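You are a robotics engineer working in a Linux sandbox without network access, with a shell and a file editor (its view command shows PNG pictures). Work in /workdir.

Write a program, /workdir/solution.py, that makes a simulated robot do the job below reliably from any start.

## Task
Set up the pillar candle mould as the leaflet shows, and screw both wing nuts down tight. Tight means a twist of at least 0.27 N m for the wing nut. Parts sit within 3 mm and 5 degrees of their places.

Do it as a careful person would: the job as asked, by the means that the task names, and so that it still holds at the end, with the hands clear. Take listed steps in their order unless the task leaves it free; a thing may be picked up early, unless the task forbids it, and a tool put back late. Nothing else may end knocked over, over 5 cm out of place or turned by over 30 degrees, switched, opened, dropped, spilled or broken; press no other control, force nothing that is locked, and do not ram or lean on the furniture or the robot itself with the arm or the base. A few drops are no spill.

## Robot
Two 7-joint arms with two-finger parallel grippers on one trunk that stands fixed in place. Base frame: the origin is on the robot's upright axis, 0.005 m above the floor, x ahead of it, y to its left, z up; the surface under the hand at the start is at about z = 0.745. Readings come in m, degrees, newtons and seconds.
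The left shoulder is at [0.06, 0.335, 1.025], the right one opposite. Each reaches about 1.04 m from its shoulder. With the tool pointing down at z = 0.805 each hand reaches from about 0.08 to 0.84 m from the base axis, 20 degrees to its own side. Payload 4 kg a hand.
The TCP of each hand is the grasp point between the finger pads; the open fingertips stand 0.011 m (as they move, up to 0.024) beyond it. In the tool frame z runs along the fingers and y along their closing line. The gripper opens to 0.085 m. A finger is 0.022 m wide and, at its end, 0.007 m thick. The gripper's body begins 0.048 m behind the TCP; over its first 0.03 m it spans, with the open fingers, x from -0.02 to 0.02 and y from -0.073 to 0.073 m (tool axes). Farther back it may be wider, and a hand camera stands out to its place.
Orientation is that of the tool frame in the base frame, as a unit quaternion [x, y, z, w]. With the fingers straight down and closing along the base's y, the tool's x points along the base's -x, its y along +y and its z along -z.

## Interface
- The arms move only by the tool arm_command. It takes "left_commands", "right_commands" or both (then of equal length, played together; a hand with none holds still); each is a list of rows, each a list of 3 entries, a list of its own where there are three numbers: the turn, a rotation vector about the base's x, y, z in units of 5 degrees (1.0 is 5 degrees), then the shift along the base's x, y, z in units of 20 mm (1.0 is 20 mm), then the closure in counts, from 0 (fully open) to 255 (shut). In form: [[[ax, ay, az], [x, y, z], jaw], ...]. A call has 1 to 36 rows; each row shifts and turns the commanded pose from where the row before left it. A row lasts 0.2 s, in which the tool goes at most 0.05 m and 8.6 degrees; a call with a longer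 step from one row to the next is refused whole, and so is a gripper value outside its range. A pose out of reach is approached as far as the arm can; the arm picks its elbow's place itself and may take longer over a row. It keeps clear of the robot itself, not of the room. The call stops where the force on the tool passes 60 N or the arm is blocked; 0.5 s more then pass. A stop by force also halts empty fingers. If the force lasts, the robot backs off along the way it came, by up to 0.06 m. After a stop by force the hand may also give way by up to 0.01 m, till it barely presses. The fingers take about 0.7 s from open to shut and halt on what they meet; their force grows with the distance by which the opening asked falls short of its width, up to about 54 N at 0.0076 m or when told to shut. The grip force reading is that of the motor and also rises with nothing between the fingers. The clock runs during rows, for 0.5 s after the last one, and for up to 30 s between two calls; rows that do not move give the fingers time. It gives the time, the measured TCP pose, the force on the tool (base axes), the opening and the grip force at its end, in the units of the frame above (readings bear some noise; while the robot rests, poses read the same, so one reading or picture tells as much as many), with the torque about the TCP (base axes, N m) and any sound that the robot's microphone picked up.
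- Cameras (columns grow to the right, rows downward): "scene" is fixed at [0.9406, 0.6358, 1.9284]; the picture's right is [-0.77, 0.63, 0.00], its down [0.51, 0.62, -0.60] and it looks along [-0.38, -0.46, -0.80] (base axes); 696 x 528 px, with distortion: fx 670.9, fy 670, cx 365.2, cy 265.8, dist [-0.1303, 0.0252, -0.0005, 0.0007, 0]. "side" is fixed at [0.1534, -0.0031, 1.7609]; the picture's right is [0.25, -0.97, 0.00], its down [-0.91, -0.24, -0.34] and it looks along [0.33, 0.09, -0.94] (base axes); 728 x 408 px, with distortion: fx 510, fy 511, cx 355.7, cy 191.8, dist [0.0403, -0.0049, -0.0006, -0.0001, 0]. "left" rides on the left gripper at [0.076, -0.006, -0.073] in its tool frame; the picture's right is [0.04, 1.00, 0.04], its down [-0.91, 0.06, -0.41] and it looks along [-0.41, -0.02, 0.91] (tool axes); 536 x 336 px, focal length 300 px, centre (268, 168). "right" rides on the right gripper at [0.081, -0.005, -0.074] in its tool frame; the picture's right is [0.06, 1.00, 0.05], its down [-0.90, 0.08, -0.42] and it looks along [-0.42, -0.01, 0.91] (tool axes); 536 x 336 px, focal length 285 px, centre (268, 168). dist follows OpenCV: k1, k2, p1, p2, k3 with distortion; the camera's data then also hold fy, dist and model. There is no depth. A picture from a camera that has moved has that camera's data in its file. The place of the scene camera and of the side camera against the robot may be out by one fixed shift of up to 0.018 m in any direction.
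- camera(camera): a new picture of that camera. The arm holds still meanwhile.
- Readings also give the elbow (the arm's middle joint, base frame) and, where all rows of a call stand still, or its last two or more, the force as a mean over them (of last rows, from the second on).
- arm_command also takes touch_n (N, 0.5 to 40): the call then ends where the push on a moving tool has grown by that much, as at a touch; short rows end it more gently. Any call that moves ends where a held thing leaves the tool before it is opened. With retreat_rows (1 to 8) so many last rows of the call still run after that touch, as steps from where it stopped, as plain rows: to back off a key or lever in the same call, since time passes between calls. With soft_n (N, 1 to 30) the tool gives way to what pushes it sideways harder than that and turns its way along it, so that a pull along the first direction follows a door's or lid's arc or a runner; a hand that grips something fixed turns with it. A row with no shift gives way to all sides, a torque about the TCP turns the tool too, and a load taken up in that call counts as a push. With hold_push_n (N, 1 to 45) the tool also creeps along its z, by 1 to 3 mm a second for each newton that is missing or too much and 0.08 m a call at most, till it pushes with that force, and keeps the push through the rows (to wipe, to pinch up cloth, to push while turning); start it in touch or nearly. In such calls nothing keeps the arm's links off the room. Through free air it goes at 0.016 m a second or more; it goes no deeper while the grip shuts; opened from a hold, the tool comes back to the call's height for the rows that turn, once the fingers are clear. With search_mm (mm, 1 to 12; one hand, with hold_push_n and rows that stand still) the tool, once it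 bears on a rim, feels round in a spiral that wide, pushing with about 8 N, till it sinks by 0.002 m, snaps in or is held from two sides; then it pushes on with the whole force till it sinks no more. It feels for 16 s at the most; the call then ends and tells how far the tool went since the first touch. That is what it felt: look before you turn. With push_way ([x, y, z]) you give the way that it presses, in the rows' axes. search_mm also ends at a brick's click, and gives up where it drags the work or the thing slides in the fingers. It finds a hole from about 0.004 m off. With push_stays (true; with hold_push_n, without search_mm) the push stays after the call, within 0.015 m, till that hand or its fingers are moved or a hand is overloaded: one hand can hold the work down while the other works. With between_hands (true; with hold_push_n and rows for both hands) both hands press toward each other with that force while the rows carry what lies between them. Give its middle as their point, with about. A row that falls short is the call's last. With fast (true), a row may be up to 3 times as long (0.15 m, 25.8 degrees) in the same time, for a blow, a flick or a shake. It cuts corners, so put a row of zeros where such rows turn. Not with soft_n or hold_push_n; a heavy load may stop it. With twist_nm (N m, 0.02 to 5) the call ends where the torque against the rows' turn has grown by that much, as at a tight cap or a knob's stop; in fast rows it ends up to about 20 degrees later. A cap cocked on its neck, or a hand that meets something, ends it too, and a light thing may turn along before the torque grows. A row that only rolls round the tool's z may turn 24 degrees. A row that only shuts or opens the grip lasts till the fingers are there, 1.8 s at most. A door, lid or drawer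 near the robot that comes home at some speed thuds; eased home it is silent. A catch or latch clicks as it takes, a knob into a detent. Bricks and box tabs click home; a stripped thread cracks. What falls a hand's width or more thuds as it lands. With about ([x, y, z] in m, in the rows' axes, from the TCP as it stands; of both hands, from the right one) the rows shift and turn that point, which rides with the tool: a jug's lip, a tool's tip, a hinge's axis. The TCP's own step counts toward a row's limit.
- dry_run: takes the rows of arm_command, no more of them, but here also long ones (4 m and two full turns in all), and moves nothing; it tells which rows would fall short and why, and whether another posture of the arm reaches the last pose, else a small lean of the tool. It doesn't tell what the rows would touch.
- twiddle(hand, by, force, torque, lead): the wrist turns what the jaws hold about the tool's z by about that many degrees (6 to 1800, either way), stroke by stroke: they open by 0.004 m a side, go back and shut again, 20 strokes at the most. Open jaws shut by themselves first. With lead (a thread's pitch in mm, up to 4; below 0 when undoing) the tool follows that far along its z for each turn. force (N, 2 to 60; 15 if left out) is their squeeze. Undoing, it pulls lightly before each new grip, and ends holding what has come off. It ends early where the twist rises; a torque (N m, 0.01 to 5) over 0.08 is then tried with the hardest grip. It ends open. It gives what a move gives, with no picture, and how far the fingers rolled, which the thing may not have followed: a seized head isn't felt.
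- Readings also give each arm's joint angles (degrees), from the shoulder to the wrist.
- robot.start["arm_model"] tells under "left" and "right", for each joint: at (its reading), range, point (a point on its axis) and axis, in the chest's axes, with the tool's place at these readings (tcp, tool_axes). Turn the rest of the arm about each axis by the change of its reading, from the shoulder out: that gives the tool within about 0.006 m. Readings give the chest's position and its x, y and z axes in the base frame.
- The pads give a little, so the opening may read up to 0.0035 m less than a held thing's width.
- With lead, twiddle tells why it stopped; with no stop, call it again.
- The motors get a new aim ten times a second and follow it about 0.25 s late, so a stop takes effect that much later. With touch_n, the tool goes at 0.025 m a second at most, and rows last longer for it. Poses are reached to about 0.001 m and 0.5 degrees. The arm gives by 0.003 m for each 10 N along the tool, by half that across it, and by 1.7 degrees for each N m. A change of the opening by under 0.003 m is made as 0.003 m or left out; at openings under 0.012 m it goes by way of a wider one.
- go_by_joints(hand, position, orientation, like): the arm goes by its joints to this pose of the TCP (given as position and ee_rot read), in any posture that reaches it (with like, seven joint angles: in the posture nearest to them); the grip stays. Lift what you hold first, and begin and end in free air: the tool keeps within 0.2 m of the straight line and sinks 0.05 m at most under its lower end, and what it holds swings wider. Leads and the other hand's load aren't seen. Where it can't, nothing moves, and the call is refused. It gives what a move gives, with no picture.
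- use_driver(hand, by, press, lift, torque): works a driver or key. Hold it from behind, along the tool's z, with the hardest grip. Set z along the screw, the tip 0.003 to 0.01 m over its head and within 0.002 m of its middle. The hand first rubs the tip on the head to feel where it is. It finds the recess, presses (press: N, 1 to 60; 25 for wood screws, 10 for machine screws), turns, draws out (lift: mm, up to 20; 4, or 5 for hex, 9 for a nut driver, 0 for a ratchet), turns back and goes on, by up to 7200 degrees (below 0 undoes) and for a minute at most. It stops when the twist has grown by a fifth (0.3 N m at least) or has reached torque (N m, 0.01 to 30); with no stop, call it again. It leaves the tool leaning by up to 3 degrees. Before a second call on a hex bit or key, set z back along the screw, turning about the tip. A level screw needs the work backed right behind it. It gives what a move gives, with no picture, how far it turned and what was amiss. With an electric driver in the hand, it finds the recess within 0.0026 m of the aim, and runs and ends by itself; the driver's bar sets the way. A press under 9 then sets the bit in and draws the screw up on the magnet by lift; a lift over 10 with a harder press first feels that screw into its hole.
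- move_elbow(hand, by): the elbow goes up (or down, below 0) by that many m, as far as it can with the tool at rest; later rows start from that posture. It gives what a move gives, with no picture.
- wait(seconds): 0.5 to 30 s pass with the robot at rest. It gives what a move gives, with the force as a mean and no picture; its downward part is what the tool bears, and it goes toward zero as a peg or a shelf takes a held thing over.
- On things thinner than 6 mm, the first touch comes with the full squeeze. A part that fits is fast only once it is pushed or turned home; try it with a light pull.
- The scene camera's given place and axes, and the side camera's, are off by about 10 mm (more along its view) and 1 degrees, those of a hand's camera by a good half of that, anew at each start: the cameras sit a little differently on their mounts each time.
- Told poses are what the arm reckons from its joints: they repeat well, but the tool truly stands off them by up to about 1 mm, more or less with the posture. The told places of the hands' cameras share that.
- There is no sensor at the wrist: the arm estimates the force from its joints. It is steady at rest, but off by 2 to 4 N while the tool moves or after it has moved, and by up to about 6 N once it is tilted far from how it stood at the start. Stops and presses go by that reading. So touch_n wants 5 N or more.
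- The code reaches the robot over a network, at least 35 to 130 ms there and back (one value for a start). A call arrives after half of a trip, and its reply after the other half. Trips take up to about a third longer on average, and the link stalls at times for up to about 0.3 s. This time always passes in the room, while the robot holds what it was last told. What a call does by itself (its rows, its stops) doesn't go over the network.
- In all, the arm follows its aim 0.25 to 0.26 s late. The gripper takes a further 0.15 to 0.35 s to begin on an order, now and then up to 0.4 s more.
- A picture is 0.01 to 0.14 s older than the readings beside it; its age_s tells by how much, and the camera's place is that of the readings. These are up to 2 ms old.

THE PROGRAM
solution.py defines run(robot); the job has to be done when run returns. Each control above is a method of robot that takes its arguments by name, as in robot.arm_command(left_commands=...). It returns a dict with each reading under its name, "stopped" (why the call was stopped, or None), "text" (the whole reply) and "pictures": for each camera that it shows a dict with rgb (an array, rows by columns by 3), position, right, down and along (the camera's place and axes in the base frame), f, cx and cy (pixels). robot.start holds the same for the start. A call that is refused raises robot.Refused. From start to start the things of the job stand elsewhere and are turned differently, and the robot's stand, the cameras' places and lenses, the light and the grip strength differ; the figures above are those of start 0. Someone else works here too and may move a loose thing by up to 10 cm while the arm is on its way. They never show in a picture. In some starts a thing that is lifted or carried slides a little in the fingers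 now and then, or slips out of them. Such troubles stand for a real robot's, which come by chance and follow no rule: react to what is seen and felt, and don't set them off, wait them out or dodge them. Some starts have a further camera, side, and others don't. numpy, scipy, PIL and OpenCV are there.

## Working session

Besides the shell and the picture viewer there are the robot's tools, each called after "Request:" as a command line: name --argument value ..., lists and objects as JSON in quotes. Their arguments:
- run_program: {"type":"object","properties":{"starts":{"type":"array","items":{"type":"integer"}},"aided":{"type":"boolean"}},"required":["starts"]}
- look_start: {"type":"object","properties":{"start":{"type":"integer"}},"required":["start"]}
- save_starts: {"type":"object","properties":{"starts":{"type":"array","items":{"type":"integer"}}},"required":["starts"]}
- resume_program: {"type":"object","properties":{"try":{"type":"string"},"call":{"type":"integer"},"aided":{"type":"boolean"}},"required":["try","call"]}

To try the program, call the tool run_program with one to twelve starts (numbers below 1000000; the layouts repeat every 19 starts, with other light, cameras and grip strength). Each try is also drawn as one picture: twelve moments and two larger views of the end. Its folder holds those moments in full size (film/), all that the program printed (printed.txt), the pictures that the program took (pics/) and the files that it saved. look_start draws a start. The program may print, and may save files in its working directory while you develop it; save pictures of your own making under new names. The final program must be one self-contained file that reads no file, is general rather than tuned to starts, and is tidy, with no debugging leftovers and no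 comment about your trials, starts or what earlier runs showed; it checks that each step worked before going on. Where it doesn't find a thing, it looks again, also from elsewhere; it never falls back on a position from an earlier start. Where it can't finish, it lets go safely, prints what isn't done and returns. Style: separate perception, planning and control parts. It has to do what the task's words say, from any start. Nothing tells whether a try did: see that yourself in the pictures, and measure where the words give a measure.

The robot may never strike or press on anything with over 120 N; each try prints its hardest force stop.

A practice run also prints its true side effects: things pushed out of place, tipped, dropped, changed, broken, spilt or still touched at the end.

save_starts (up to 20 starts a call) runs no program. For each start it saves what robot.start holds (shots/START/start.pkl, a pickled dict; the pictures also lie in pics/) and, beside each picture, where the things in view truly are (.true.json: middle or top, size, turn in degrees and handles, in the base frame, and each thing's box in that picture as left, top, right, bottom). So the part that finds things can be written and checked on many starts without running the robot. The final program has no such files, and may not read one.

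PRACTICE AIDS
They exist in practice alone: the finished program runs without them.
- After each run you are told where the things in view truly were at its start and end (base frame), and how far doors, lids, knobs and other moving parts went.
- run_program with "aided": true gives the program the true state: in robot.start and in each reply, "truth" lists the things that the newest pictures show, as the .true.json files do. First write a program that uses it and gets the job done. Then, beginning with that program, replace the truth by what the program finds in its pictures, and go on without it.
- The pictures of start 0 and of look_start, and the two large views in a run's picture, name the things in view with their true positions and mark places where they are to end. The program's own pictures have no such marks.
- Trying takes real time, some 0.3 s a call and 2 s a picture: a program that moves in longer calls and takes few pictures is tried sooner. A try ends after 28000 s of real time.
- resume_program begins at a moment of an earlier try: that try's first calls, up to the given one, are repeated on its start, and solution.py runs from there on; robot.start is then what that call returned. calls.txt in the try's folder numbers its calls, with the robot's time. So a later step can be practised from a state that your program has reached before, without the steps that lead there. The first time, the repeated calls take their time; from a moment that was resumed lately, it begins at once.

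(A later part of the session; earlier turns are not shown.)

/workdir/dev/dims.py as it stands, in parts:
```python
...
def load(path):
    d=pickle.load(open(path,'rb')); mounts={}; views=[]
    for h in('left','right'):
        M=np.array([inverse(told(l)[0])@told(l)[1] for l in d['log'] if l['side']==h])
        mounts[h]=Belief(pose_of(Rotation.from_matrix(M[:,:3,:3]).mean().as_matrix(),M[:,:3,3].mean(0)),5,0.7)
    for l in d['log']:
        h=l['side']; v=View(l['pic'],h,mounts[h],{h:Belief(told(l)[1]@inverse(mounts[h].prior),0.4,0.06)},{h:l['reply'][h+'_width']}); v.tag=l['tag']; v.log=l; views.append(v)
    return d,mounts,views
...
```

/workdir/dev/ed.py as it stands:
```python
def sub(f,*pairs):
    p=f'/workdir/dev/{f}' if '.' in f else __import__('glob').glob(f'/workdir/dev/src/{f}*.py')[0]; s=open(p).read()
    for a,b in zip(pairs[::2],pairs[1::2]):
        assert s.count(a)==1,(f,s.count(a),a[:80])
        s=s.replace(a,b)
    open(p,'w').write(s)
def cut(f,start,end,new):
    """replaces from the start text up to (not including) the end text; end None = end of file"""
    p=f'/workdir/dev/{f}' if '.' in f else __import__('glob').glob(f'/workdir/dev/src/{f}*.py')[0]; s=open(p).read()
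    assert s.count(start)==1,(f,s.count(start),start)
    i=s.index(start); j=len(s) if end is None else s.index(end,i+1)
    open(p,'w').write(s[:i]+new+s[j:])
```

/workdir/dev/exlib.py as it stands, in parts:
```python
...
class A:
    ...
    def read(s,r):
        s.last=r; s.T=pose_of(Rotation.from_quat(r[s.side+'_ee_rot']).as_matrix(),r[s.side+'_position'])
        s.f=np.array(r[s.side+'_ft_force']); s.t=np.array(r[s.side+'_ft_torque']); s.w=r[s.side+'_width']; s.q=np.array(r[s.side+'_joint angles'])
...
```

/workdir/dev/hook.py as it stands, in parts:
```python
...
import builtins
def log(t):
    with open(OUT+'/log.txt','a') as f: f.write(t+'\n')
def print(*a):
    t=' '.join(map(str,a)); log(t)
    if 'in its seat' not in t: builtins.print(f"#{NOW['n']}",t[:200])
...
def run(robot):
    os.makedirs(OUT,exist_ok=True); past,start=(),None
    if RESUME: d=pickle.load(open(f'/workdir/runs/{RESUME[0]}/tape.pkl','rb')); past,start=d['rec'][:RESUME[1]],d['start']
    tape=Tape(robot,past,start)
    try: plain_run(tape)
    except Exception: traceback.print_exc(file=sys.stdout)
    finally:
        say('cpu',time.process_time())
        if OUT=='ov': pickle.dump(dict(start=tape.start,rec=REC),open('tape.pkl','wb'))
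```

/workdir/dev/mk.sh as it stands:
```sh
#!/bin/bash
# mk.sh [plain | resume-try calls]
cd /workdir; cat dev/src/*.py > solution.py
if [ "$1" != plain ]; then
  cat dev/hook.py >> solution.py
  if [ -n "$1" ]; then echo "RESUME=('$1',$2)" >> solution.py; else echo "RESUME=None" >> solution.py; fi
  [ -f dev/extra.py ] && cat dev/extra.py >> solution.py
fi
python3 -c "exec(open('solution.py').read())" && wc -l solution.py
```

Request:
run_program --starts '[23,24,26,21,36,37]' --aided true

```text
start 23: the program crashed; ended at 85 s after 50 calls; force stops 0; side effects: none; picture: runs/022_start23/film.png
truly, at the start (base frame, m): mould base middle [0.464, -0.015, 0.824], turned -151.0 degrees; wick pin middle [0.542, 0.374, 0.829], turned -9.0 degrees; mould half middle [0.417, 0.239, 0.819], turned 13.0 degrees; mould half middle [0.432, 0.408, 0.819], turned 145.0 degrees; clamp band middle [0.441, -0.267, 0.78], turned 76.0 degrees; top bar middle [0.559, -0.299, 0.78], turned -157.0 degrees; wing nut middle [0.362, -0.29, 0.775], turned 82.0 degrees; wing nut middle [0.612, -0.344, 0.765], turned 13.0 degrees; mould clamp board middle [0.48, -0.267, 0.767], turned -105.0 degrees; mould half board middle [0.519, 0.282, 0.763], turned -94.0 degrees
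truly, at the end (base frame, m): mould base middle [0.464, -0.015, 0.824], turned -151.0 degrees; wick pin middle [0.542, 0.374, 0.829], turned -9.0 degrees; mould half middle [0.417, 0.239, 0.819], turned 13.0 degrees; mould half middle [0.432, 0.408, 0.819], turned 145.0 degrees; clamp band middle [0.441, -0.267, 0.78], turned 76.0 degrees; top bar middle [0.559, -0.299, 0.78], turned -157.0 degrees; wing nut middle [0.362, -0.29, 0.775], turned 82.0 degrees; wing nut middle [0.612, -0.344, 0.765], turned 13.0 degrees; mould half board middle [0.519, 0.282, 0.763], turned -94.0 degrees; mould clamp board middle [0.48, -0.267, 0.767], turned -105.0 degrees; mould leaflet middle [0.787, -0.017, 0.89], turned -96.0 degrees
Traceback (most recent call last):
  File "solution.py", line 2260, in run
    try: plain_run(tape)
         ~~~~~~~~~^^^^^^
  File "solution.py", line 2147, in run
    job.work()
    ~~~~~~~~^^
  File "solution.py", line 2033, in work
    step()
    ~~~~^^
  File "solution.py", line 2045, in take_stock
    scene.take_stock(scene.survey, scene.table.top, 0.57)
    ~~~~~~~~~~~~~~~~^^^^^^^^^^^^^^^^^^^^^^^^^^^^^^^^^^^^^
  File "solution.py", line 2204, in <lambda>
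    old=getattr(cls,name); setattr(cls,name,lambda *a,**k:f(old,*a,**k))
                                                          ~^^^^^^^^^^^^
  File "solution.py", line 2208, in _
    n=len(s.loose); old(s,*a); say('stock',[f'{p.kind} {p.middle[:2]/MM} t{tilt_of(p.pose):.0f}' for p in s.loose[n:]])
                               ~~~^^^^^^^^^^^^^^^^^^^^^^^^^^^^^^^^^^^^^^^^^^^^^^^^^^^^^^^^^^^^^^^^^^^^^^^^^^^^^^^^^^^^^
  File "solution.py", line 2163, in say
    def say(*a): log(f"#{NOW['n']} {NOW['clock']:.0f}s",' '.join(' '.join(str(x) for x in a).split()).replace('[ ','[').replace(' ]',']'))
                 ~~~^^^^^^^^^^^^^^^^^^^^^^^^^^^^^^^^^^^^^^^^^^^^^^^^^^^^^^^^^^^^^^^^^^^^^^^^^^^^^^^^^^^^^^^^^^^^^^^^^^^^^^^^^^^^^^^^^^^^^^
TypeError: log() takes 1 positional argument but 2 were given
Traceback (most recent call last):
  File "solution.py", line 2263, in run
    say('cpu',time.process_time())
    ~~~^^^^^^^^^^^^^^^^^^^^^^^^^^^
  File "solution.py", line 2163, in say
    def say(*a): log(f"#{NOW['n']} {NOW['clock']:.0f}s",' '.join(' '.join(str(x) for x in a).split()).replace('[ ','[').replace(' ]',']'))
                 ~~~^^^^^^^^^^^^^^^^^^^^^^^^^^^^^^^^^^^^^^^^^^^^^^^^^^^^^^^^^^^^^^^^^^^^^^^^^^^^^^^^^^^^^^^^^^^^^^^^^^^^^^^^^^^^^^^^^^^^^^
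TypeError: log() takes 1 positional argument but 2 were given

start 24: the program crashed; ended at 94 s after 54 calls; force stops 0; side effects: none; picture: runs/022_start24/film.png
truly, at the start (base frame, m): mould base middle [0.64, 0.13, 0.805], turned 149.0 degrees; wick pin middle [0.462, 0.272, 0.81], turned 93.0 degrees; mould half middle [0.57, 0.487, 0.802], turned -93.0 degrees; mould half middle [0.503, 0.374, 0.802], turned -168.0 degrees; clamp band middle [0.466, -0.118, 0.765], turned -22.0 degrees; top bar middle [0.68, -0.136, 0.768], turned -94.0 degrees; wing nut middle [0.637, -0.257, 0.761], turned -5.0 degrees; wing nut middle [0.576, -0.117, 0.761], turned -130.0 degrees; mould clamp board middle [0.601, -0.13, 0.753], turned -94.0 degrees; mould half board middle [0.54, 0.401, 0.749], turned -80.0 degrees
truly, at the end (base frame, m): mould base middle [0.64, 0.13, 0.805], turned 149.0 degrees; wick pin middle [0.462, 0.272, 0.81], turned 93.0 degrees; mould half middle [0.57, 0.487, 0.802], turned -93.0 degrees; mould half middle [0.503, 0.374, 0.802], turned -168.0 degrees; clamp band middle [0.466, -0.118, 0.765], turned -22.0 degrees; top bar middle [0.68, -0.136, 0.768], turned -94.0 degrees; wing nut middle [0.637, -0.257, 0.761], turned -5.0 degrees; wing nut middle [0.576, -0.117, 0.761], turned -130.0 degrees; mould clamp board middle [0.601, -0.13, 0.753], turned -94.0 degrees; mould leaflet middle [0.872, 0.152, 0.876], turned -85.0 degrees; mould half board middle [0.54, 0.401, 0.749], turned -80.0 degrees
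Traceback (most recent call last):
  File "solution.py", line 2260, in run
    try: plain_run(tape)
         ~~~~~~~~~^^^^^^
  File "solution.py", line 2147, in run
    job.work()
    ~~~~~~~~^^
  File "solution.py", line 2033, in work
    step()
    ~~~~^^
  File "solution.py", line 2045, in take_stock
    scene.take_stock(scene.survey, scene.table.top, 0.57)
    ~~~~~~~~~~~~~~~~^^^^^^^^^^^^^^^^^^^^^^^^^^^^^^^^^^^^^
  File "solution.py", line 2204, in <lambda>
    old=getattr(cls,name); setattr(cls,name,lambda *a,**k:f(old,*a,**k))
                                                          ~^^^^^^^^^^^^
  File "solution.py", line 2208, in _
    n=len(s.loose); old(s,*a); say('stock',[f'{p.kind} {p.middle[:2]/MM} t{tilt_of(p.pose):.0f}' for p in s.loose[n:]])
                               ~~~^^^^^^^^^^^^^^^^^^^^^^^^^^^^^^^^^^^^^^^^^^^^^^^^^^^^^^^^^^^^^^^^^^^^^^^^^^^^^^^^^^^^^
  File "solution.py", line 2163, in say
    def say(*a): log(f"#{NOW['n']} {NOW['clock']:.0f}s",' '.join(' '.join(str(x) for x in a).split()).replace('[ ','[').replace(' ]',']'))
                 ~~~^^^^^^^^^^^^^^^^^^^^^^^^^^^^^^^^^^^^^^^^^^^^^^^^^^^^^^^^^^^^^^^^^^^^^^^^^^^^^^^^^^^^^^^^^^^^^^^^^^^^^^^^^^^^^^^^^^^^^^
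TypeError: log() takes 1 positional argument but 2 were given
Traceback (most recent call last):
  File "solution.py", line 2263, in run
    say('cpu',time.process_time())
    ~~~^^^^^^^^^^^^^^^^^^^^^^^^^^^
  File "solution.py", line 2163, in say
    def say(*a): log(f"#{NOW['n']} {NOW['clock']:.0f}s",' '.join(' '.join(str(x) for x in a).split()).replace('[ ','[').replace(' ]',']'))
                 ~~~^^^^^^^^^^^^^^^^^^^^^^^^^^^^^^^^^^^^^^^^^^^^^^^^^^^^^^^^^^^^^^^^^^^^^^^^^^^^^^^^^^^^^^^^^^^^^^^^^^^^^^^^^^^^^^^^^^^^^^
TypeError: log() takes 1 positional argument but 2 were given

start 26: the program crashed; ended at 85 s after 50 calls; force stops 0; side effects: none; picture: runs/022_start26/film.png
truly, at the start (base frame, m): mould base middle [0.608, -0.101, 0.808], turned 161.0 degrees; wick pin middle [0.683, 0.164, 0.813], turned -101.0 degrees; mould half middle [0.531, 0.287, 0.804], turned -38.0 degrees; mould half middle [0.616, 0.023, 0.759], turned -2.0 degrees; clamp band middle [0.486, -0.426, 0.768], turned 35.0 degrees; top bar middle [0.626, -0.369, 0.771], turned -91.0 degrees; wing nut middle [0.595, -0.222, 0.754], turned 41.0 degrees; wing nut middle [0.401, -0.43, 0.754], turned 78.0 degrees; mould clamp board middle [0.549, -0.367, 0.756], turned -91.0 degrees; mould half board middle [0.603, 0.239, 0.751], turned -98.0 degrees; mould leaflet middle [0.843, -0.091, 0.878], turned -99.0 degrees
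truly, at the end (base frame, m): mould base middle [0.608, -0.101, 0.808], turned 161.0 degrees; wick pin middle [0.683, 0.164, 0.813], turned -101.0 degrees; mould half middle [0.531, 0.287, 0.804], turned -38.0 degrees; mould half middle [0.616, 0.023, 0.759], turned -2.0 degrees; clamp band middle [0.486, -0.426, 0.768], turned 35.0 degrees; top bar middle [0.626, -0.369, 0.771], turned -91.0 degrees; wing nut middle [0.595, -0.222, 0.754], turned 41.0 degrees; wing nut middle [0.401, -0.43, 0.754], turned 78.0 degrees; mould clamp board middle [0.549, -0.367, 0.756], turned -91.0 degrees; mould leaflet middle [0.843, -0.091, 0.878], turned -99.0 degrees; mould half board middle [0.603, 0.239, 0.751], turned -98.0 degrees
Traceback (most recent call last):
  File "solution.py", line 2260, in run
    try: plain_run(tape)
         ~~~~~~~~~^^^^^^
  File "solution.py", line 2147, in run
    job.work()
    ~~~~~~~~^^
  File "solution.py", line 2033, in work
    step()
    ~~~~^^
  File "solution.py", line 2045, in take_stock
    scene.take_stock(scene.survey, scene.table.top, 0.57)
    ~~~~~~~~~~~~~~~~^^^^^^^^^^^^^^^^^^^^^^^^^^^^^^^^^^^^^
  File "solution.py", line 2204, in <lambda>
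    old=getattr(cls,name); setattr(cls,name,lambda *a,**k:f(old,*a,**k))
                                                          ~^^^^^^^^^^^^
  File "solution.py", line 2208, in _
    n=len(s.loose); old(s,*a); say('stock',[f'{p.kind} {p.middle[:2]/MM} t{tilt_of(p.pose):.0f}' for p in s.loose[n:]])
                               ~~~^^^^^^^^^^^^^^^^^^^^^^^^^^^^^^^^^^^^^^^^^^^^^^^^^^^^^^^^^^^^^^^^^^^^^^^^^^^^^^^^^^^^^
  File "solution.py", line 2163, in say
    def say(*a): log(f"#{NOW['n']} {NOW['clock']:.0f}s",' '.join(' '.join(str(x) for x in a).split()).replace('[ ','[').replace(' ]',']'))
                 ~~~^^^^^^^^^^^^^^^^^^^^^^^^^^^^^^^^^^^^^^^^^^^^^^^^^^^^^^^^^^^^^^^^^^^^^^^^^^^^^^^^^^^^^^^^^^^^^^^^^^^^^^^^^^^^^^^^^^^^^^
TypeError: log() takes 1 positional argument but 2 were given
Traceback (most recent call last):
  File "solution.py", line 2263, in run
    say('cpu',time.process_time())
    ~~~^^^^^^^^^^^^^^^^^^^^^^^^^^^
  File "solution.py", line 2163, in say
    def say(*a): log(f"#{NOW['n']} {NOW['clock']:.0f}s",' '.join(' '.join(str(x) for x in a).split()).replace('[ ','[').replace(' ]',']'))
                 ~~~^^^^^^^^^^^^^^^^^^^^^^^^^^^^^^^^^^^^^^^^^^^^^^^^^^^^^^^^^^^^^^^^^^^^^^^^^^^^^^^^^^^^^^^^^^^^^^^^^^^^^^^^^^^^^^^^^^^^^^
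TypeError: log() takes 1 positional argument but 2 were given

start 21: the program crashed; ended at 93 s after 52 calls; force stops 0; side effects: none; picture: runs/022_start21/film.png
truly, at the start (base frame, m): mould base middle [0.551, 0.136, 0.812], turned -145.0 degrees; wick pin middle [0.53, 0.468, 0.816], turned 166.0 degrees; mould half middle [0.392, 0.373, 0.807], turned 97.0 degrees; mould half middle [0.542, 0.336, 0.807], turned 140.0 degrees; clamp band middle [0.446, -0.133, 0.77], turned 146.0 degrees; top bar middle [0.627, -0.139, 0.772], turned -90.0 degrees; wing nut middle [0.456, -0.25, 0.765], turned -106.0 degrees; wing nut middle [0.533, -0.252, 0.765], turned 70.0 degrees; mould half board middle [0.48, 0.449, 0.753], turned -84.0 degrees; mould clamp board middle [0.546, -0.139, 0.758], turned -90.0 degrees; mould leaflet middle [0.783, 0.179, 0.881], turned -83.0 degrees
truly, at the end (base frame, m): mould base middle [0.551, 0.136, 0.812], turned -145.0 degrees; wick pin middle [0.53, 0.468, 0.816], turned 166.0 degrees; mould half middle [0.392, 0.373, 0.807], turned 97.0 degrees; mould half middle [0.542, 0.336, 0.807], turned 140.0 degrees; clamp band middle [0.446, -0.133, 0.77], turned 146.0 degrees; top bar middle [0.627, -0.139, 0.772], turned -90.0 degrees; wing nut middle [0.456, -0.25, 0.765], turned -106.0 degrees; wing nut middle [0.533, -0.252, 0.765], turned 70.0 degrees; mould leaflet middle [0.783, 0.179, 0.881], turned -83.0 degrees; mould clamp board middle [0.546, -0.139, 0.758], turned -90.0 degrees; mould half board middle [0.48, 0.449, 0.753], turned -84.0 degrees
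Traceback (most recent call last):
  File "solution.py", line 2260, in run
    try: plain_run(tape)
         ~~~~~~~~~^^^^^^
  File "solution.py", line 2147, in run
    job.work()
    ~~~~~~~~^^
  File "solution.py", line 2033, in work
    step()
    ~~~~^^
  File "solution.py", line 2045, in take_stock
    scene.take_stock(scene.survey, scene.table.top, 0.57)
    ~~~~~~~~~~~~~~~~^^^^^^^^^^^^^^^^^^^^^^^^^^^^^^^^^^^^^
  File "solution.py", line 2204, in <lambda>
    old=getattr(cls,name); setattr(cls,name,lambda *a,**k:f(old,*a,**k))
                                                          ~^^^^^^^^^^^^
  File "solution.py", line 2208, in _
    n=len(s.loose); old(s,*a); say('stock',[f'{p.kind} {p.middle[:2]/MM} t{tilt_of(p.pose):.0f}' for p in s.loose[n:]])
                               ~~~^^^^^^^^^^^^^^^^^^^^^^^^^^^^^^^^^^^^^^^^^^^^^^^^^^^^^^^^^^^^^^^^^^^^^^^^^^^^^^^^^^^^^
  File "solution.py", line 2163, in say
    def say(*a): log(f"#{NOW['n']} {NOW['clock']:.0f}s",' '.join(' '.join(str(x) for x in a).split()).replace('[ ','[').replace(' ]',']'))
                 ~~~^^^^^^^^^^^^^^^^^^^^^^^^^^^^^^^^^^^^^^^^^^^^^^^^^^^^^^^^^^^^^^^^^^^^^^^^^^^^^^^^^^^^^^^^^^^^^^^^^^^^^^^^^^^^^^^^^^^^^^
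TypeError: log() takes 1 positional argument but 2 were given
Traceback (most recent call last):
  File "solution.py", line 2263, in run
    say('cpu',time.process_time())
    ~~~^^^^^^^^^^^^^^^^^^^^^^^^^^^
  File "solution.py", line 2163, in say
    def say(*a): log(f"#{NOW['n']} {NOW['clock']:.0f}s",' '.join(' '.join(str(x) for x in a).split()).replace('[ ','[').replace(' ]',']'))
                 ~~~^^^^^^^^^^^^^^^^^^^^^^^^^^^^^^^^^^^^^^^^^^^^^^^^^^^^^^^^^^^^^^^^^^^^^^^^^^^^^^^^^^^^^^^^^^^^^^^^^^^^^^^^^^^^^^^^^^^^^^
TypeError: log() takes 1 positional argument but 2 were given

start 36: the program crashed; ended at 90 s after 50 calls; force stops 0; side effects: none; picture: runs/022_start36/film.png
truly, at the start (base frame, m): mould base middle [0.627, -0.06, 0.82], turned 40.0 degrees; wick pin middle [0.749, 0.293, 0.824], turned -15.0 degrees; mould half middle [0.679, 0.142, 0.815], turned -69.0 degrees; mould half middle [0.584, 0.319, 0.815], turned -23.0 degrees; clamp band middle [0.465, -0.402, 0.776], turned 173.0 degrees; top bar middle [0.64, -0.357, 0.778], turned -103.0 degrees; wing nut middle [0.421, -0.309, 0.765], turned 70.0 degrees; wing nut middle [0.674, -0.398, 0.772], turned -129.0 degrees; mould clamp board middle [0.565, -0.34, 0.764], turned -103.0 degrees; mould half board middle [0.618, 0.22, 0.759], turned -103.0 degrees
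truly, at the end (base frame, m): mould base middle [0.627, -0.06, 0.82], turned 40.0 degrees; wick pin middle [0.749, 0.293, 0.824], turned -15.0 degrees; mould half middle [0.679, 0.142, 0.815], turned -69.0 degrees; mould half middle [0.584, 0.319, 0.815], turned -23.0 degrees; clamp band middle [0.465, -0.402, 0.776], turned 173.0 degrees; top bar middle [0.64, -0.357, 0.778], turned -103.0 degrees; wing nut middle [0.421, -0.309, 0.765], turned 70.0 degrees; wing nut middle [0.674, -0.398, 0.772], turned -129.0 degrees; mould leaflet middle [0.871, -0.107, 0.887], turned -96.0 degrees; mould clamp board middle [0.565, -0.34, 0.764], turned -103.0 degrees; mould half board middle [0.618, 0.22, 0.759], turned -103.0 degrees
Traceback (most recent call last):
  File "solution.py", line 2260, in run
    try: plain_run(tape)
         ~~~~~~~~~^^^^^^
  File "solution.py", line 2147, in run
    job.work()
    ~~~~~~~~^^
  File "solution.py", line 2033, in work
    step()
    ~~~~^^
  File "solution.py", line 2045, in take_stock
    scene.take_stock(scene.survey, scene.table.top, 0.57)
    ~~~~~~~~~~~~~~~~^^^^^^^^^^^^^^^^^^^^^^^^^^^^^^^^^^^^^
  File "solution.py", line 2204, in <lambda>
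    old=getattr(cls,name); setattr(cls,name,lambda *a,**k:f(old,*a,**k))
                                                          ~^^^^^^^^^^^^
  File "solution.py", line 2208, in _
    n=len(s.loose); old(s,*a); say('stock',[f'{p.kind} {p.middle[:2]/MM} t{tilt_of(p.pose):.0f}' for p in s.loose[n:]])
                               ~~~^^^^^^^^^^^^^^^^^^^^^^^^^^^^^^^^^^^^^^^^^^^^^^^^^^^^^^^^^^^^^^^^^^^^^^^^^^^^^^^^^^^^^
  File "solution.py", line 2163, in say
    def say(*a): log(f"#{NOW['n']} {NOW['clock']:.0f}s",' '.join(' '.join(str(x) for x in a).split()).replace('[ ','[').replace(' ]',']'))
                 ~~~^^^^^^^^^^^^^^^^^^^^^^^^^^^^^^^^^^^^^^^^^^^^^^^^^^^^^^^^^^^^^^^^^^^^^^^^^^^^^^^^^^^^^^^^^^^^^^^^^^^^^^^^^^^^^^^^^^^^^^
TypeError: log() takes 1 positional argument but 2 were given
Traceback (most recent call last):
  File "solution.py", line 2263, in run
    say('cpu',time.process_time())
    ~~~^^^^^^^^^^^^^^^^^^^^^^^^^^^
  File "solution.py", line 2163, in say
    def say(*a): log(f"#{NOW['n']} {NOW['clock']:.0f}s",' '.join(' '.join(str(x) for x in a).split()).replace('[ ','[').replace(' ]',']'))
                 ~~~^^^^^^^^^^^^^^^^^^^^^^^^^^^^^^^^^^^^^^^^^^^^^^^^^^^^^^^^^^^^^^^^^^^^^^^^^^^^^^^^^^^^^^^^^^^^^^^^^^^^^^^^^^^^^^^^^^^^^^
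TypeError: log() takes 1 positional argument but 2 were given

start 37: the program crashed; ended at 87 s after 50 calls; force stops 0; side effects: none; picture: runs/022_start37/film.png
truly, at the start (base frame, m): mould base middle [0.525, -0.014, 0.81], turned 53.0 degrees; wick pin middle [0.403, 0.179, 0.816], turned -38.0 degrees; mould half middle [0.438, 0.329, 0.807], turned 116.0 degrees; mould half middle [0.565, 0.189, 0.807], turned -168.0 degrees; clamp band middle [0.445, -0.448, 0.767], turned -23.0 degrees; top bar middle [0.645, -0.313, 0.774], turned -91.0 degrees; wing nut middle [0.521, -0.445, 0.757], turned -87.0 degrees; wing nut middle [0.549, -0.333, 0.766], turned -171.0 degrees; mould clamp board middle [0.559, -0.311, 0.759], turned -91.0 degrees; mould half board middle [0.5, 0.29, 0.754], turned -92.0 degrees; mould leaflet middle [0.815, -0.025, 0.881], turned -84.0 degrees
truly, at the end (base frame, m): mould base middle [0.525, -0.014, 0.81], turned 53.0 degrees; wick pin middle [0.403, 0.179, 0.816], turned -38.0 degrees; mould half middle [0.438, 0.329, 0.807], turned 116.0 degrees; mould half middle [0.565, 0.189, 0.807], turned -168.0 degrees; clamp band middle [0.445, -0.448, 0.767], turned -23.0 degrees; top bar middle [0.645, -0.313, 0.774], turned -91.0 degrees; wing nut middle [0.521, -0.445, 0.757], turned -87.0 degrees; wing nut middle [0.549, -0.333, 0.766], turned -171.0 degrees; mould leaflet middle [0.815, -0.025, 0.881], turned -84.0 degrees; mould clamp board middle [0.559, -0.311, 0.759], turned -91.0 degrees; mould half board middle [0.5, 0.29, 0.754], turned -92.0 degrees
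Traceback (most recent call last):
  File "solution.py", line 2260, in run
    try: plain_run(tape)
         ~~~~~~~~~^^^^^^
  File "solution.py", line 2147, in run
    job.work()
    ~~~~~~~~^^
  File "solution.py", line 2033, in work
    step()
    ~~~~^^
  File "solution.py", line 2045, in take_stock
    scene.take_stock(scene.survey, scene.table.top, 0.57)
    ~~~~~~~~~~~~~~~~^^^^^^^^^^^^^^^^^^^^^^^^^^^^^^^^^^^^^
  File "solution.py", line 2204, in <lambda>
    old=getattr(cls,name); setattr(cls,name,lambda *a,**k:f(old,*a,**k))
                                                          ~^^^^^^^^^^^^
  File "solution.py", line 2208, in _
    n=len(s.loose); old(s,*a); say('stock',[f'{p.kind} {p.middle[:2]/MM} t{tilt_of(p.pose):.0f}' for p in s.loose[n:]])
                               ~~~^^^^^^^^^^^^^^^^^^^^^^^^^^^^^^^^^^^^^^^^^^^^^^^^^^^^^^^^^^^^^^^^^^^^^^^^^^^^^^^^^^^^^
  File "solution.py", line 2163, in say
    def say(*a): log(f"#{NOW['n']} {NOW['clock']:.0f}s",' '.join(' '.join(str(x) for x in a).split()).replace('[ ','[').replace(' ]',']'))
                 ~~~^^^^^^^^^^^^^^^^^^^^^^^^^^^^^^^^^^^^^^^^^^^^^^^^^^^^^^^^^^^^^^^^^^^^^^^^^^^^^^^^^^^^^^^^^^^^^^^^^^^^^^^^^^^^^^^^^^^^^^
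TypeError: log() takes 1 positional argument but 2 were given
Traceback (most recent call last):
  File "solution.py", line 2263, in run
    say('cpu',time.process_time())
    ~~~^^^^^^^^^^^^^^^^^^^^^^^^^^^
  File "solution.py", line 2163, in say
    def say(*a): log(f"#{NOW['n']} {NOW['clock']:.0f}s",' '.join(' '.join(str(x) for x in a).split()).replace('[ ','[').replace(' ]',']'))
                 ~~~^^^^^^^^^^^^^^^^^^^^^^^^^^^^^^^^^^^^^^^^^^^^^^^^^^^^^^^^^^^^^^^^^^^^^^^^^^^^^^^^^^^^^^^^^^^^^^^^^^^^^^^^^^^^^^^^^^^^^^
TypeError: log() takes 1 positional argument but 2 were given
```

```bash
cd /workdir && grep -n "def log" -A4 dev/hook.py | cut -c1-160; cd dev && python3 - <<'E'
from ed import *
s=open('hook.py').read()
if 'def log(t):' in s:
    sub('hook.py','def log(t):','def log(*t):',"f.write(t+'\\n')","f.write(' '.join(t)+'\\n')",
    "except Exception: traceback.print_exc(file=sys.stdout)","except Exception as e: log(traceback.format_exc()); print('CRASH',repr(e))")
E
cd .. && dev/mk.sh && cat > dev/smoke.py <<'E'
"""smoke.py RUN: plays a try's replies to the current solution.py until they diverge"""
import sys,os,pickle,shutil
sys.modules['sol']=type(sys)('sol'); G=sys.modules['sol'].__dict__
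exec(compile(open('/workdir/solution.py').read(),'/workdir/solution.py','exec'),G)
d=pickle.load(open('/workdir/runs/'+sys.argv[1]+'/tape.pkl','rb'))
class End(BaseException): pass
class Dummy:
    class Refused(Exception): pass
    start=d['start']
    def __getattr__(s,n): raise End
shutil.rmtree('/tmp/ov',ignore_errors=True); G['OUT']='/tmp/ov'; G['End']=End; os.makedirs('/tmp/ov')
if len(sys.argv)>2: exec(open(sys.argv[2]).read(),G)
try: G['plain_run'](G['Tape'](Dummy(),d['rec'],d['start']))
except (End,AssertionError) as e: print('end',G['NOW']['n'],e)
E
export OMP_NUM_THREADS=1 OPENBLAS_NUM_THREADS=1; python3 dev/smoke.py 021_start23 2>&1 | tail -8 | cut -c1-200; tail -3 /tmp/ov/log.txt | cut -c1-200
```

```text
10:def log(t):
11-    with open(OUT+'/log.txt','a') as f: f.write(t+'\n')
12-def print(*a):
13-    t=' '.join(map(str,a)); log(t)
14-    if 'in its seat' not in t: builtins.print(f"#{NOW['n']}",t[:200])
2265 solution.py
#203 Setback: the part left the fingers.
end 205 tape diverges at 205: go_by_joints arm_command
#202 328s pick w20.3 [0.4 0.1 -0.4]
#203 330s !! stopped:stopped in row 8 (right hand): the held thing left the tool; the commanded pose is now the measured one
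Setback: the part left the fingers.
```

Request:
run_program --starts '[23,24,26,21,36,37]' --aided true

```text
start 23: the program ran to its end; ended at 1166 s after 773 calls; force stops 0; side effects: none; picture: runs/023_start23/film.png
truly, at the start (base frame, m): mould base middle [0.464, -0.015, 0.824], turned -151.0 degrees; wick pin middle [0.542, 0.374, 0.829], turned -9.0 degrees; mould half middle [0.417, 0.239, 0.819], turned 13.0 degrees; mould half middle [0.432, 0.408, 0.819], turned 145.0 degrees; clamp band middle [0.441, -0.267, 0.78], turned 76.0 degrees; top bar middle [0.559, -0.299, 0.78], turned -157.0 degrees; wing nut middle [0.362, -0.29, 0.775], turned 82.0 degrees; wing nut middle [0.612, -0.344, 0.765], turned 13.0 degrees; mould clamp board middle [0.48, -0.267, 0.767], turned -105.0 degrees; mould half board middle [0.519, 0.282, 0.763], turned -94.0 degrees
truly, at the end (base frame, m): mould base middle [0.464, -0.014, 0.824], turned -151.0 degrees; wick pin middle [0.464, -0.014, 0.826], turned -71.0 degrees; mould half middle [0.477, -0.007, 0.821], turned 29.0 degrees; mould half middle [0.452, -0.021, 0.821], turned -151.0 degrees; clamp band middle [0.465, -0.013, 0.827], turned 29.0 degrees; top bar middle [0.464, -0.014, 0.877], turned -151.0 degrees; wing nut middle [0.409, -0.045, 0.893], turned -58.0 degrees; wing nut middle [0.52, 0.017, 0.893], turned 118.0 degrees; mould clamp board middle [0.48, -0.267, 0.767], turned -105.0 degrees
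#69 Setback: the part left the fingers.
#258 Setback: the part left the fingers.
#545 A wing nut is tight.
#768 A wing nut is tight.
#773 The mould is set up and both wing nuts are tight.

start 24: the program ran to its end; ended at 1994 s after 1563 calls; force stops 0; side effects: none; picture: runs/023_start24/film.png
truly, at the start (base frame, m): mould base middle [0.64, 0.13, 0.805], turned 149.0 degrees; wick pin middle [0.462, 0.272, 0.81], turned 93.0 degrees; mould half middle [0.57, 0.487, 0.802], turned -93.0 degrees; mould half middle [0.503, 0.374, 0.802], turned -168.0 degrees; clamp band middle [0.466, -0.118, 0.765], turned -22.0 degrees; top bar middle [0.68, -0.136, 0.768], turned -94.0 degrees; wing nut middle [0.637, -0.257, 0.761], turned -5.0 degrees; wing nut middle [0.576, -0.117, 0.761], turned -130.0 degrees; mould clamp board middle [0.601, -0.13, 0.753], turned -94.0 degrees; mould half board middle [0.54, 0.401, 0.749], turned -80.0 degrees
truly, at the end (base frame, m): mould base middle [0.64, 0.13, 0.805], turned 148.0 degrees; wick pin middle [0.641, 0.13, 0.807], turned 91.0 degrees; mould half middle [0.629, 0.137, 0.802], turned 148.0 degrees; mould half middle [0.651, 0.123, 0.802], turned -32.0 degrees; clamp band middle [0.64, 0.13, 0.808], turned -32.0 degrees; top bar middle [0.641, 0.129, 0.854], turned -32.0 degrees; wing nut middle [0.69, 0.099, 0.869], turned -21.0 degrees; wing nut middle [0.591, 0.16, 0.869], turned -18.0 degrees
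#585 Setback: the wing nut does not get tight.
#915 A wing nut is tight.
#1313 Setback: the wing nut does not get tight.
#1558 A wing nut is tight.
#1563 The mould is set up and both wing nuts are tight.

start 26: the program ran to its end; ended at 1270 s after 792 calls; force stops 0; side effects: none; picture: runs/023_start26/film.png
truly, at the start (base frame, m): mould base middle [0.608, -0.101, 0.808], turned 161.0 degrees; wick pin middle [0.683, 0.164, 0.813], turned -101.0 degrees; mould half middle [0.531, 0.287, 0.804], turned -38.0 degrees; mould half middle [0.616, 0.023, 0.759], turned -2.0 degrees; clamp band middle [0.486, -0.426, 0.768], turned 35.0 degrees; top bar middle [0.626, -0.369, 0.771], turned -91.0 degrees; wing nut middle [0.595, -0.222, 0.754], turned 41.0 degrees; wing nut middle [0.401, -0.43, 0.754], turned 78.0 degrees; mould clamp board middle [0.549, -0.367, 0.756], turned -91.0 degrees; mould half board middle [0.603, 0.239, 0.751], turned -98.0 degrees; mould leaflet middle [0.843, -0.091, 0.878], turned -99.0 degrees
truly, at the end (base frame, m): mould base middle [0.611, -0.099, 0.808], turned 160.0 degrees; wick pin middle [0.61, -0.099, 0.809], turned -124.0 degrees; mould half middle [0.623, -0.104, 0.805], turned -20.0 degrees; mould half middle [0.598, -0.094, 0.805], turned 160.0 degrees; clamp band middle [0.611, -0.099, 0.81], turned -20.0 degrees; top bar middle [0.61, -0.098, 0.857], turned 160.0 degrees; wing nut middle [0.666, -0.119, 0.872], turned -115.0 degrees; wing nut middle [0.555, -0.078, 0.872], turned -114.0 degrees
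#78 Setback: the part left the fingers.
#564 A wing nut is tight.
#787 A wing nut is tight.
#792 The mould is set up and both wing nuts are tight.

start 21: the program ran to its end; ended at 1412 s after 811 calls; force stops 0; side effects: mould nut on the floor; picture: runs/023_start21/film.png
truly, at the start (base frame, m): mould base middle [0.551, 0.136, 0.812], turned -145.0 degrees; wick pin middle [0.53, 0.468, 0.816], turned 166.0 degrees; mould half middle [0.392, 0.373, 0.807], turned 97.0 degrees; mould half middle [0.542, 0.336, 0.807], turned 140.0 degrees; clamp band middle [0.446, -0.133, 0.77], turned 146.0 degrees; top bar middle [0.627, -0.139, 0.772], turned -90.0 degrees; wing nut middle [0.456, -0.25, 0.765], turned -106.0 degrees; wing nut middle [0.533, -0.252, 0.765], turned 70.0 degrees; mould half board middle [0.48, 0.449, 0.753], turned -84.0 degrees; mould clamp board middle [0.546, -0.139, 0.758], turned -90.0 degrees; mould leaflet middle [0.783, 0.179, 0.881], turned -83.0 degrees
truly, at the end (base frame, m): mould base middle [0.551, 0.136, 0.812], turned -145.0 degrees; wick pin middle [0.551, 0.136, 0.813], turned 141.0 degrees; mould half middle [0.562, 0.144, 0.808], turned 36.0 degrees; mould half middle [0.54, 0.128, 0.808], turned -144.0 degrees; clamp band middle [0.552, 0.136, 0.814], turned -144.0 degrees; top bar middle [0.551, 0.136, 0.862], turned -145.0 degrees; wing nut middle [1.208, -1.072, 0.004], turned 32.0 degrees; wing nut middle [0.502, 0.101, 0.877], turned -44.0 degrees
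#255 Setback: the part left the fingers.
#558 A wing nut is tight.
#569 Setback: there is no way to grip the nut.
#576 Setback: there is no way to grip the nut.
#583 Setback: there is no way to grip the nut.
#590 Setback: there is no way to grip the nut.
#597 Setback: there is no way to grip the nut.
#614 Setback: there is no way to grip the nut.
#627 Setback: there is no way to grip the nut.
#635 Setback: there is no way to grip the nut.
#642 Setback: there is no way to grip the nut.
#654 Setback: there is no way to grip the nut.
#663 Setback: there is no way to grip the nut.
#670 Setback: there is no way to grip the nut.
#687 Setback: there is no way to grip the nut.
#702 Setback: there is no way to grip the nut.
#712 Setback: there is no way to grip the nut.
#719 Setback: there is no way to grip the nut.
#728 Setback: there is no way to grip the nut.
#740 Setback: there is no way to grip the nut.
#752 Setback: there is no way to grip the nut.
#759 Setback: there is no way to grip the nut.
#768 Setback: there is no way to grip the nut.
#780 Setback: there is no way to grip the nut.
#792 Setback: there is no way to grip the nut.
#799 Setback: there is no way to grip the nut.
#808 Setback: there is no way to grip the nut.
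#808 Giving up: too many tries have failed.
#811 Not done: placing a nut, tightening a nut.

start 36: the program ran to its end; ended at 1003 s after 633 calls; force stops 0; side effects: none; picture: runs/023_start36/film.png
truly, at the start (base frame, m): mould base middle [0.627, -0.06, 0.82], turned 40.0 degrees; wick pin middle [0.749, 0.293, 0.824], turned -15.0 degrees; mould half middle [0.679, 0.142, 0.815], turned -69.0 degrees; mould half middle [0.584, 0.319, 0.815], turned -23.0 degrees; clamp band middle [0.465, -0.402, 0.776], turned 173.0 degrees; top bar middle [0.64, -0.357, 0.778], turned -103.0 degrees; wing nut middle [0.421, -0.309, 0.765], turned 70.0 degrees; wing nut middle [0.674, -0.398, 0.772], turned -129.0 degrees; mould clamp board middle [0.565, -0.34, 0.764], turned -103.0 degrees; mould half board middle [0.618, 0.22, 0.759], turned -103.0 degrees
truly, at the end (base frame, m): mould base middle [0.631, -0.061, 0.82], turned 39.0 degrees; wick pin middle [0.631, -0.061, 0.821], turned -52.0 degrees; mould half middle [0.642, -0.052, 0.816], turned 39.0 degrees; mould half middle [0.62, -0.07, 0.816], turned -141.0 degrees; clamp band middle [0.631, -0.061, 0.822], turned -141.0 degrees; top bar middle [0.631, -0.061, 0.872], turned -141.0 degrees; wing nut middle [0.582, -0.1, 0.888], turned 74.0 degrees; wing nut middle [0.679, -0.022, 0.888], turned -112.0 degrees
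#375 A wing nut is tight.
#628 A wing nut is tight.
#633 The mould is set up and both wing nuts are tight.

start 37: the program ran to its end; ended at 1330 s after 593 calls; force stops 0; side effects: none; picture: runs/023_start37/film.png
truly, at the start (base frame, m): mould base middle [0.525, -0.014, 0.81], turned 53.0 degrees; wick pin middle [0.403, 0.179, 0.816], turned -38.0 degrees; mould half middle [0.438, 0.329, 0.807], turned 116.0 degrees; mould half middle [0.565, 0.189, 0.807], turned -168.0 degrees; clamp band middle [0.445, -0.448, 0.767], turned -23.0 degrees; top bar middle [0.645, -0.313, 0.774], turned -91.0 degrees; wing nut middle [0.521, -0.445, 0.757], turned -87.0 degrees; wing nut middle [0.549, -0.333, 0.766], turned -171.0 degrees; mould clamp board middle [0.559, -0.311, 0.759], turned -91.0 degrees; mould half board middle [0.5, 0.29, 0.754], turned -92.0 degrees; mould leaflet middle [0.815, -0.025, 0.881], turned -84.0 degrees
truly, at the end (base frame, m): mould base middle [0.525, -0.014, 0.81], turned 53.0 degrees; wick pin middle [0.525, -0.014, 0.812], turned -45.0 degrees; mould half middle [0.517, -0.025, 0.807], turned -127.0 degrees; mould half middle [0.533, -0.003, 0.807], turned 53.0 degrees; clamp band middle [0.445, -0.448, 0.767], turned -23.0 degrees; top bar middle [0.645, -0.313, 0.774], turned -91.0 degrees; wing nut middle [0.521, -0.445, 0.757], turned -87.0 degrees; wing nut middle [0.549, -0.333, 0.766], turned -171.0 degrees
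#163 Setback: there is no way to grip the band.
#178 Setback: there is no way to grip the band.
#192 Setback: there is no way to grip the band.
#206 Setback: there is no way to grip the band.
#220 Setback: there is no way to grip the band.
#234 Setback: there is no way to grip the band.
#248 Setback: there is no way to grip the band.
#262 Setback: there is no way to grip the band.
#281 Setback: there is no way to grip the band.
#298 Setback: there is no way to grip the band.
#318 Setback: there is no way to grip the band.
#333 Setback: there is no way to grip the band.
#353 Setback: there is no way to grip the band.
#371 Setback: there is no way to grip the band.
#389 Setback: there is no way to grip the band.
#406 Setback: there is no way to grip the band.
#425 Setback: there is no way to grip the band.
#442 Setback: there is no way to grip the band.
#461 Setback: there is no way to grip the band.
#480 Setback: there is no way to grip the band.
#499 Setback: there is no way to grip the band.
#518 Setback: there is no way to grip the band.
#537 Setback: there is no way to grip the band.
#556 Setback: there is no way to grip the band.
#573 Setback: there is no way to grip the band.
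#590 Setback: there is no way to grip the band.
#590 Giving up: too many tries have failed.
#593 Not done: placing a band, placing a bar, placing a nut, placing a nut, tightening a nut, tightening a nut.
```

```bash
cd /workdir; awk '/A bar is/{p=1} p' runs/023_start21/ov/log.txt | grep -v stroke | head -32 | cut -c1-170; echo; awk '/band/&&/relocate/{p=1} p' runs/023_start37/ov/log.txt | grep -v Setback | head -8 | cut -c1-170; head -1 runs/023_start37/ov/log.txt
```

```text
A bar is in its seat.
#239 383s relocate nut 0.66 2 moved [0.5 0.7 -1.] err [-0.6 0.2 -0.2] t113/114
#239 383s plan right w37.6 lean 31>57 seat None to [458. -217.4 763.8] t26 4s
#245 399s confirm True 0.65 [-0.4 -0.8 -0.3] err [-1. -0.5 -0.5] t114/114
#250 405s pick w38.1 [-0.1 -0.4 0.1]
#252 406s REFUSED go_by_joints it found no way there; nothing moved
#255 422s !! stopped:stopped (right hand): the held thing left the tool; the commanded pose is now the measured one heard:thud
Setback: the part left the fingers.
#256 423s !! heard:thud, thud, thud, thud
#264 431s stock []
#272 445s stock []
#278 455s stock []
#284 464s stock ['nut [686.9 274.2] t101']
#292 476s relocate nut 0.57 2 moved [0.8 0.9 -0.8] err [-0.3 0.6 -0.3] t114/114
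#292 476s plan right w37.6 lean 39>49 seat None to [528.3 -228. 763.8] t26 3s
#298 489s confirm True 0.70 [0.1 0.1 -0.1] err [-0.2 0.7 -0.4] t115/114
#303 495s pick w37.5 [-0.6 -0.1 -0.8]
#307 509s feel False [-0.2 0.1 2.8] f [-0.6 0.5 5.7]
#319 524s relocate nut 0.46 2 moved [2. -3.9 -0.9] err [-0. 0.1 -0.1] t0/0
#323 529s relocate nut 0.47 3 moved [1.9 -3.6 -1.2] err [-0.1 0.4 -0.5] t0/0
#323 529s plan right w37.6 lean 0>0 seat 1 to [501.8 101.2 872.5] t0 0s
#327 539s confirm True 0.78 [0.2 -0.3 -0.3] err [0.1 0. -0.8] t0/0
#330 544s pick w37.5 [0.2 0.7 0.6]
#335 558s load nut 0.71 [-0.3 0. -0.1] [-0.1 0.2 0.3] err [-0.7 -0.2 -1.2] t0/0
#335 558s mould True 0.82 [-0.3 0.4 0.3] -0.1 err [-1.1 0.1 -0.9]
#337 560s feel True [-0.3 0.2 6.6] f [0.3 0.4 0.3]
A wing nut is tight.
#569 879s relocate nut 0.52 2 moved [5.1 -3.8 2.9] err [190. 169.5 -118.8] t110/0
Setback: there is no way to grip the nut.
#576 893s relocate nut 0.54 2 moved [-2.3 -8.3 -1.6] err [187.8 161.2 -120.4] t86/0
Setback: there is no way to grip the nut.
#583 910s relocate nut 0.54 2 moved [1.9 -10.2 1.1] err [189.7 151.1 -119.4] t78/0

#157 289s relocate band 0.39 2 moved [8.4 -10.7 -4.3] err [486.6 615.3 4.5] t88/14
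#160 294s relocate band 0.40 3 moved [6.4 -7.1 -2.4] err [484.6 619. 6.4] t83/14
#163 300s relocate band 0.36 4 moved [4.4 -3. 4.5] err [482.6 623. 13.3] t89/14
#171 316s relocate band 0.42 2 moved [3.7 -4.8 -5.1] err [486.2 618.2 8.3] t90/14
#175 326s relocate band 0.35 3 moved [-0.8 -11.3 -4.] err [481.7 611.7 9.3] t87/14
#178 332s relocate band 0.37 4 moved [0.4 -3.5 3.6] err [483. 619.5 16.9] t84/14
#185 345s relocate band 0.45 2 moved [3.1 -1.6 -12.1] err [486. 618. 4.8] t90/14
#189 354s relocate band 0.37 3 moved [11. -7.4 -8.7] err [493.9 612.1 8.3] t86/14
#50 87s stock ['band [923.2 178.] t88', 'bar [645.4 -312.1] t12', 'half [564.8 190.] t0', 'half [437.2 329.7] t0', 'pin [402.4 179.8] t0', 'nut [549.4 -332.8] t114', 'nut [521.8 -445.1] t94']
```

```bash
cd /workdir && cat > dev/strokes.sh <<'E'
#!/bin/bash
grep -E "stroke|tight" runs/$1/ov/log.txt | sed -E 's/ [0-9]+s stroke//; s/nut ([0-9.]+) \[[^]]*\]/n\1/; s/err \[[^]]*\] //; s/at \[[^]]*\] //; s/mould True ([0-9.]+) \[[^]]*\]/m\1/'
E
chmod +x dev/strokes.sh; dev/strokes.sh 023_start24 | head -14 | cut -c1-200; echo; for s in 23 24 26 21 36; do dev/strokes.sh 023_start$s | grep -B1 "is tight" | grep sunk | cut -c1-220; done
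```

```text
#268 -90>90 sunk 0.6 n0.79 gap 6.9 m0.86 -0.0 | 10/-.10 8/-.28
#278 -90>90 sunk 0.8 n0.78 gap 6.7 m0.85 -0.2 | 8/-.18 13/-.18 11/-.16
#288 -89>90 sunk 0.9 n0.82 gap 6.5 m0.72 -0.5 | 8/-.13 13/-.13 12/-.09
#298 -90>90 sunk 0.7 n0.79 gap 6.6 m0.65 -0.5 | 8/-.19 13/-.20 13/-.04
#308 -91>89 sunk 0.7 n0.81 gap 4.7 m0.89 1.3 | 8/-.11 13/-.12 11/-.07
#318 -90>90 sunk 0.8 n0.80 gap 4.7 m0.73 -0.8 | 7/-.15 12/-.14 12/-.16
#327 -90>90 sunk 0.5 n0.81 gap 3.5 m0.87 0.8 | 11/-.17 9/-.23
#336 -90>-90 sunk 2.9 n0.79 gap 3.7 m0.71 -0.9 | 21/-.29 25/-.23
#345 -90>90 sunk 1.9 n0.79 gap 2.3 m0.85 1.0 | 16/-.09 24/-.12 19/-.13
#356 -90>90 sunk 3.7 n0.80 gap 1.8 m0.85 0.1 | 16/-.01 23/.00 25/-.14 20/-.11
#366 -91>89 sunk 1.3 n0.81 gap 1.5 m0.87 -0.2 | 13/-.19 18/-.24 16/-.24
#376 -91>89 sunk 1.1 n0.79 gap 1.0 m0.87 -0.2 | 13/-.11 18/-.11 16/-.09
#390 -91>88 sunk 2.9 n0.79 gap 0.2 m0.87 0.2 | 14/-.13 20/-.15 -1/-.40S 13/-.15 17/-.25 18/.10 15/.31
#403 -97>-82 sunk 2.5 n0.79 gap -0.2 m0.87 0.0 | 10/-.32 15/-.15 14/.23 15/.16 12/.08 12/.12

#543 7>19 sunk 0.4 n0.82 gap 0.5 m0.76 -0.0 | 5/.04 3/.65 4/.64 4/.52
#766 0>16 sunk 1.4 n0.77 gap 0.7 m0.54 -0.1 | 12/.05 12/.45 13/.50 11/.58 12/.67
#913 -91>-79 sunk 0.7 n0.77 gap -0.0 m0.85 -0.0 | 7/-.17 1/-.41S 4/-.37 5/.32 5/.29 5/.39
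#1556 -92>-80 sunk 1.0 n0.75 gap -1.3 m0.78 -0.1 | -1/-.15 4/-.19 2/-.54S 2/-.30 4/.47 5/.39 4/.29
#562 -90>53 sunk 1.0 n0.81 gap 1.0 m0.71 -0.2 | 20/-.06 28/-.08 32/-.08 -0/-.13S 22/-.09 30/-.07 27/.22 30/.34 29/.23 28/.44 29/.53 29/.60
#785 -90>44 sunk 0.8 n0.81 gap 1.8 m0.67 -0.1 | 15/-.12 23/-.13 29/-.11 -1/-.23S 15/-.21 25/.00 32/-.24 33/.17 30/.32 31/.31 31/.42 30/.39
#556 -134>-2 sunk 1.0 n0.76 gap 1.9 m0.59 -0.4 | 19/.02 27/.01 32/.02 -1/.14S 16/.05 28/.30 31/.21 32/.27 32/.40 32/.37 34/.48 32/.73 32/.58
#373 -92>38 sunk 0.3 n0.75 gap 1.2 m0.62 -0.7 | 20/.03 28/.02 33/.01 0/.03S 23/.06 28/-.09 33/.17 34/.19 34/.37 32/.43 33/.55 35/.48
#626 -142>-131 sunk 0.8 n0.77 gap 1.0 m0.61 -0.3 | 3/.46 18/-.70 14/.24 16/.64 15/1.01
```

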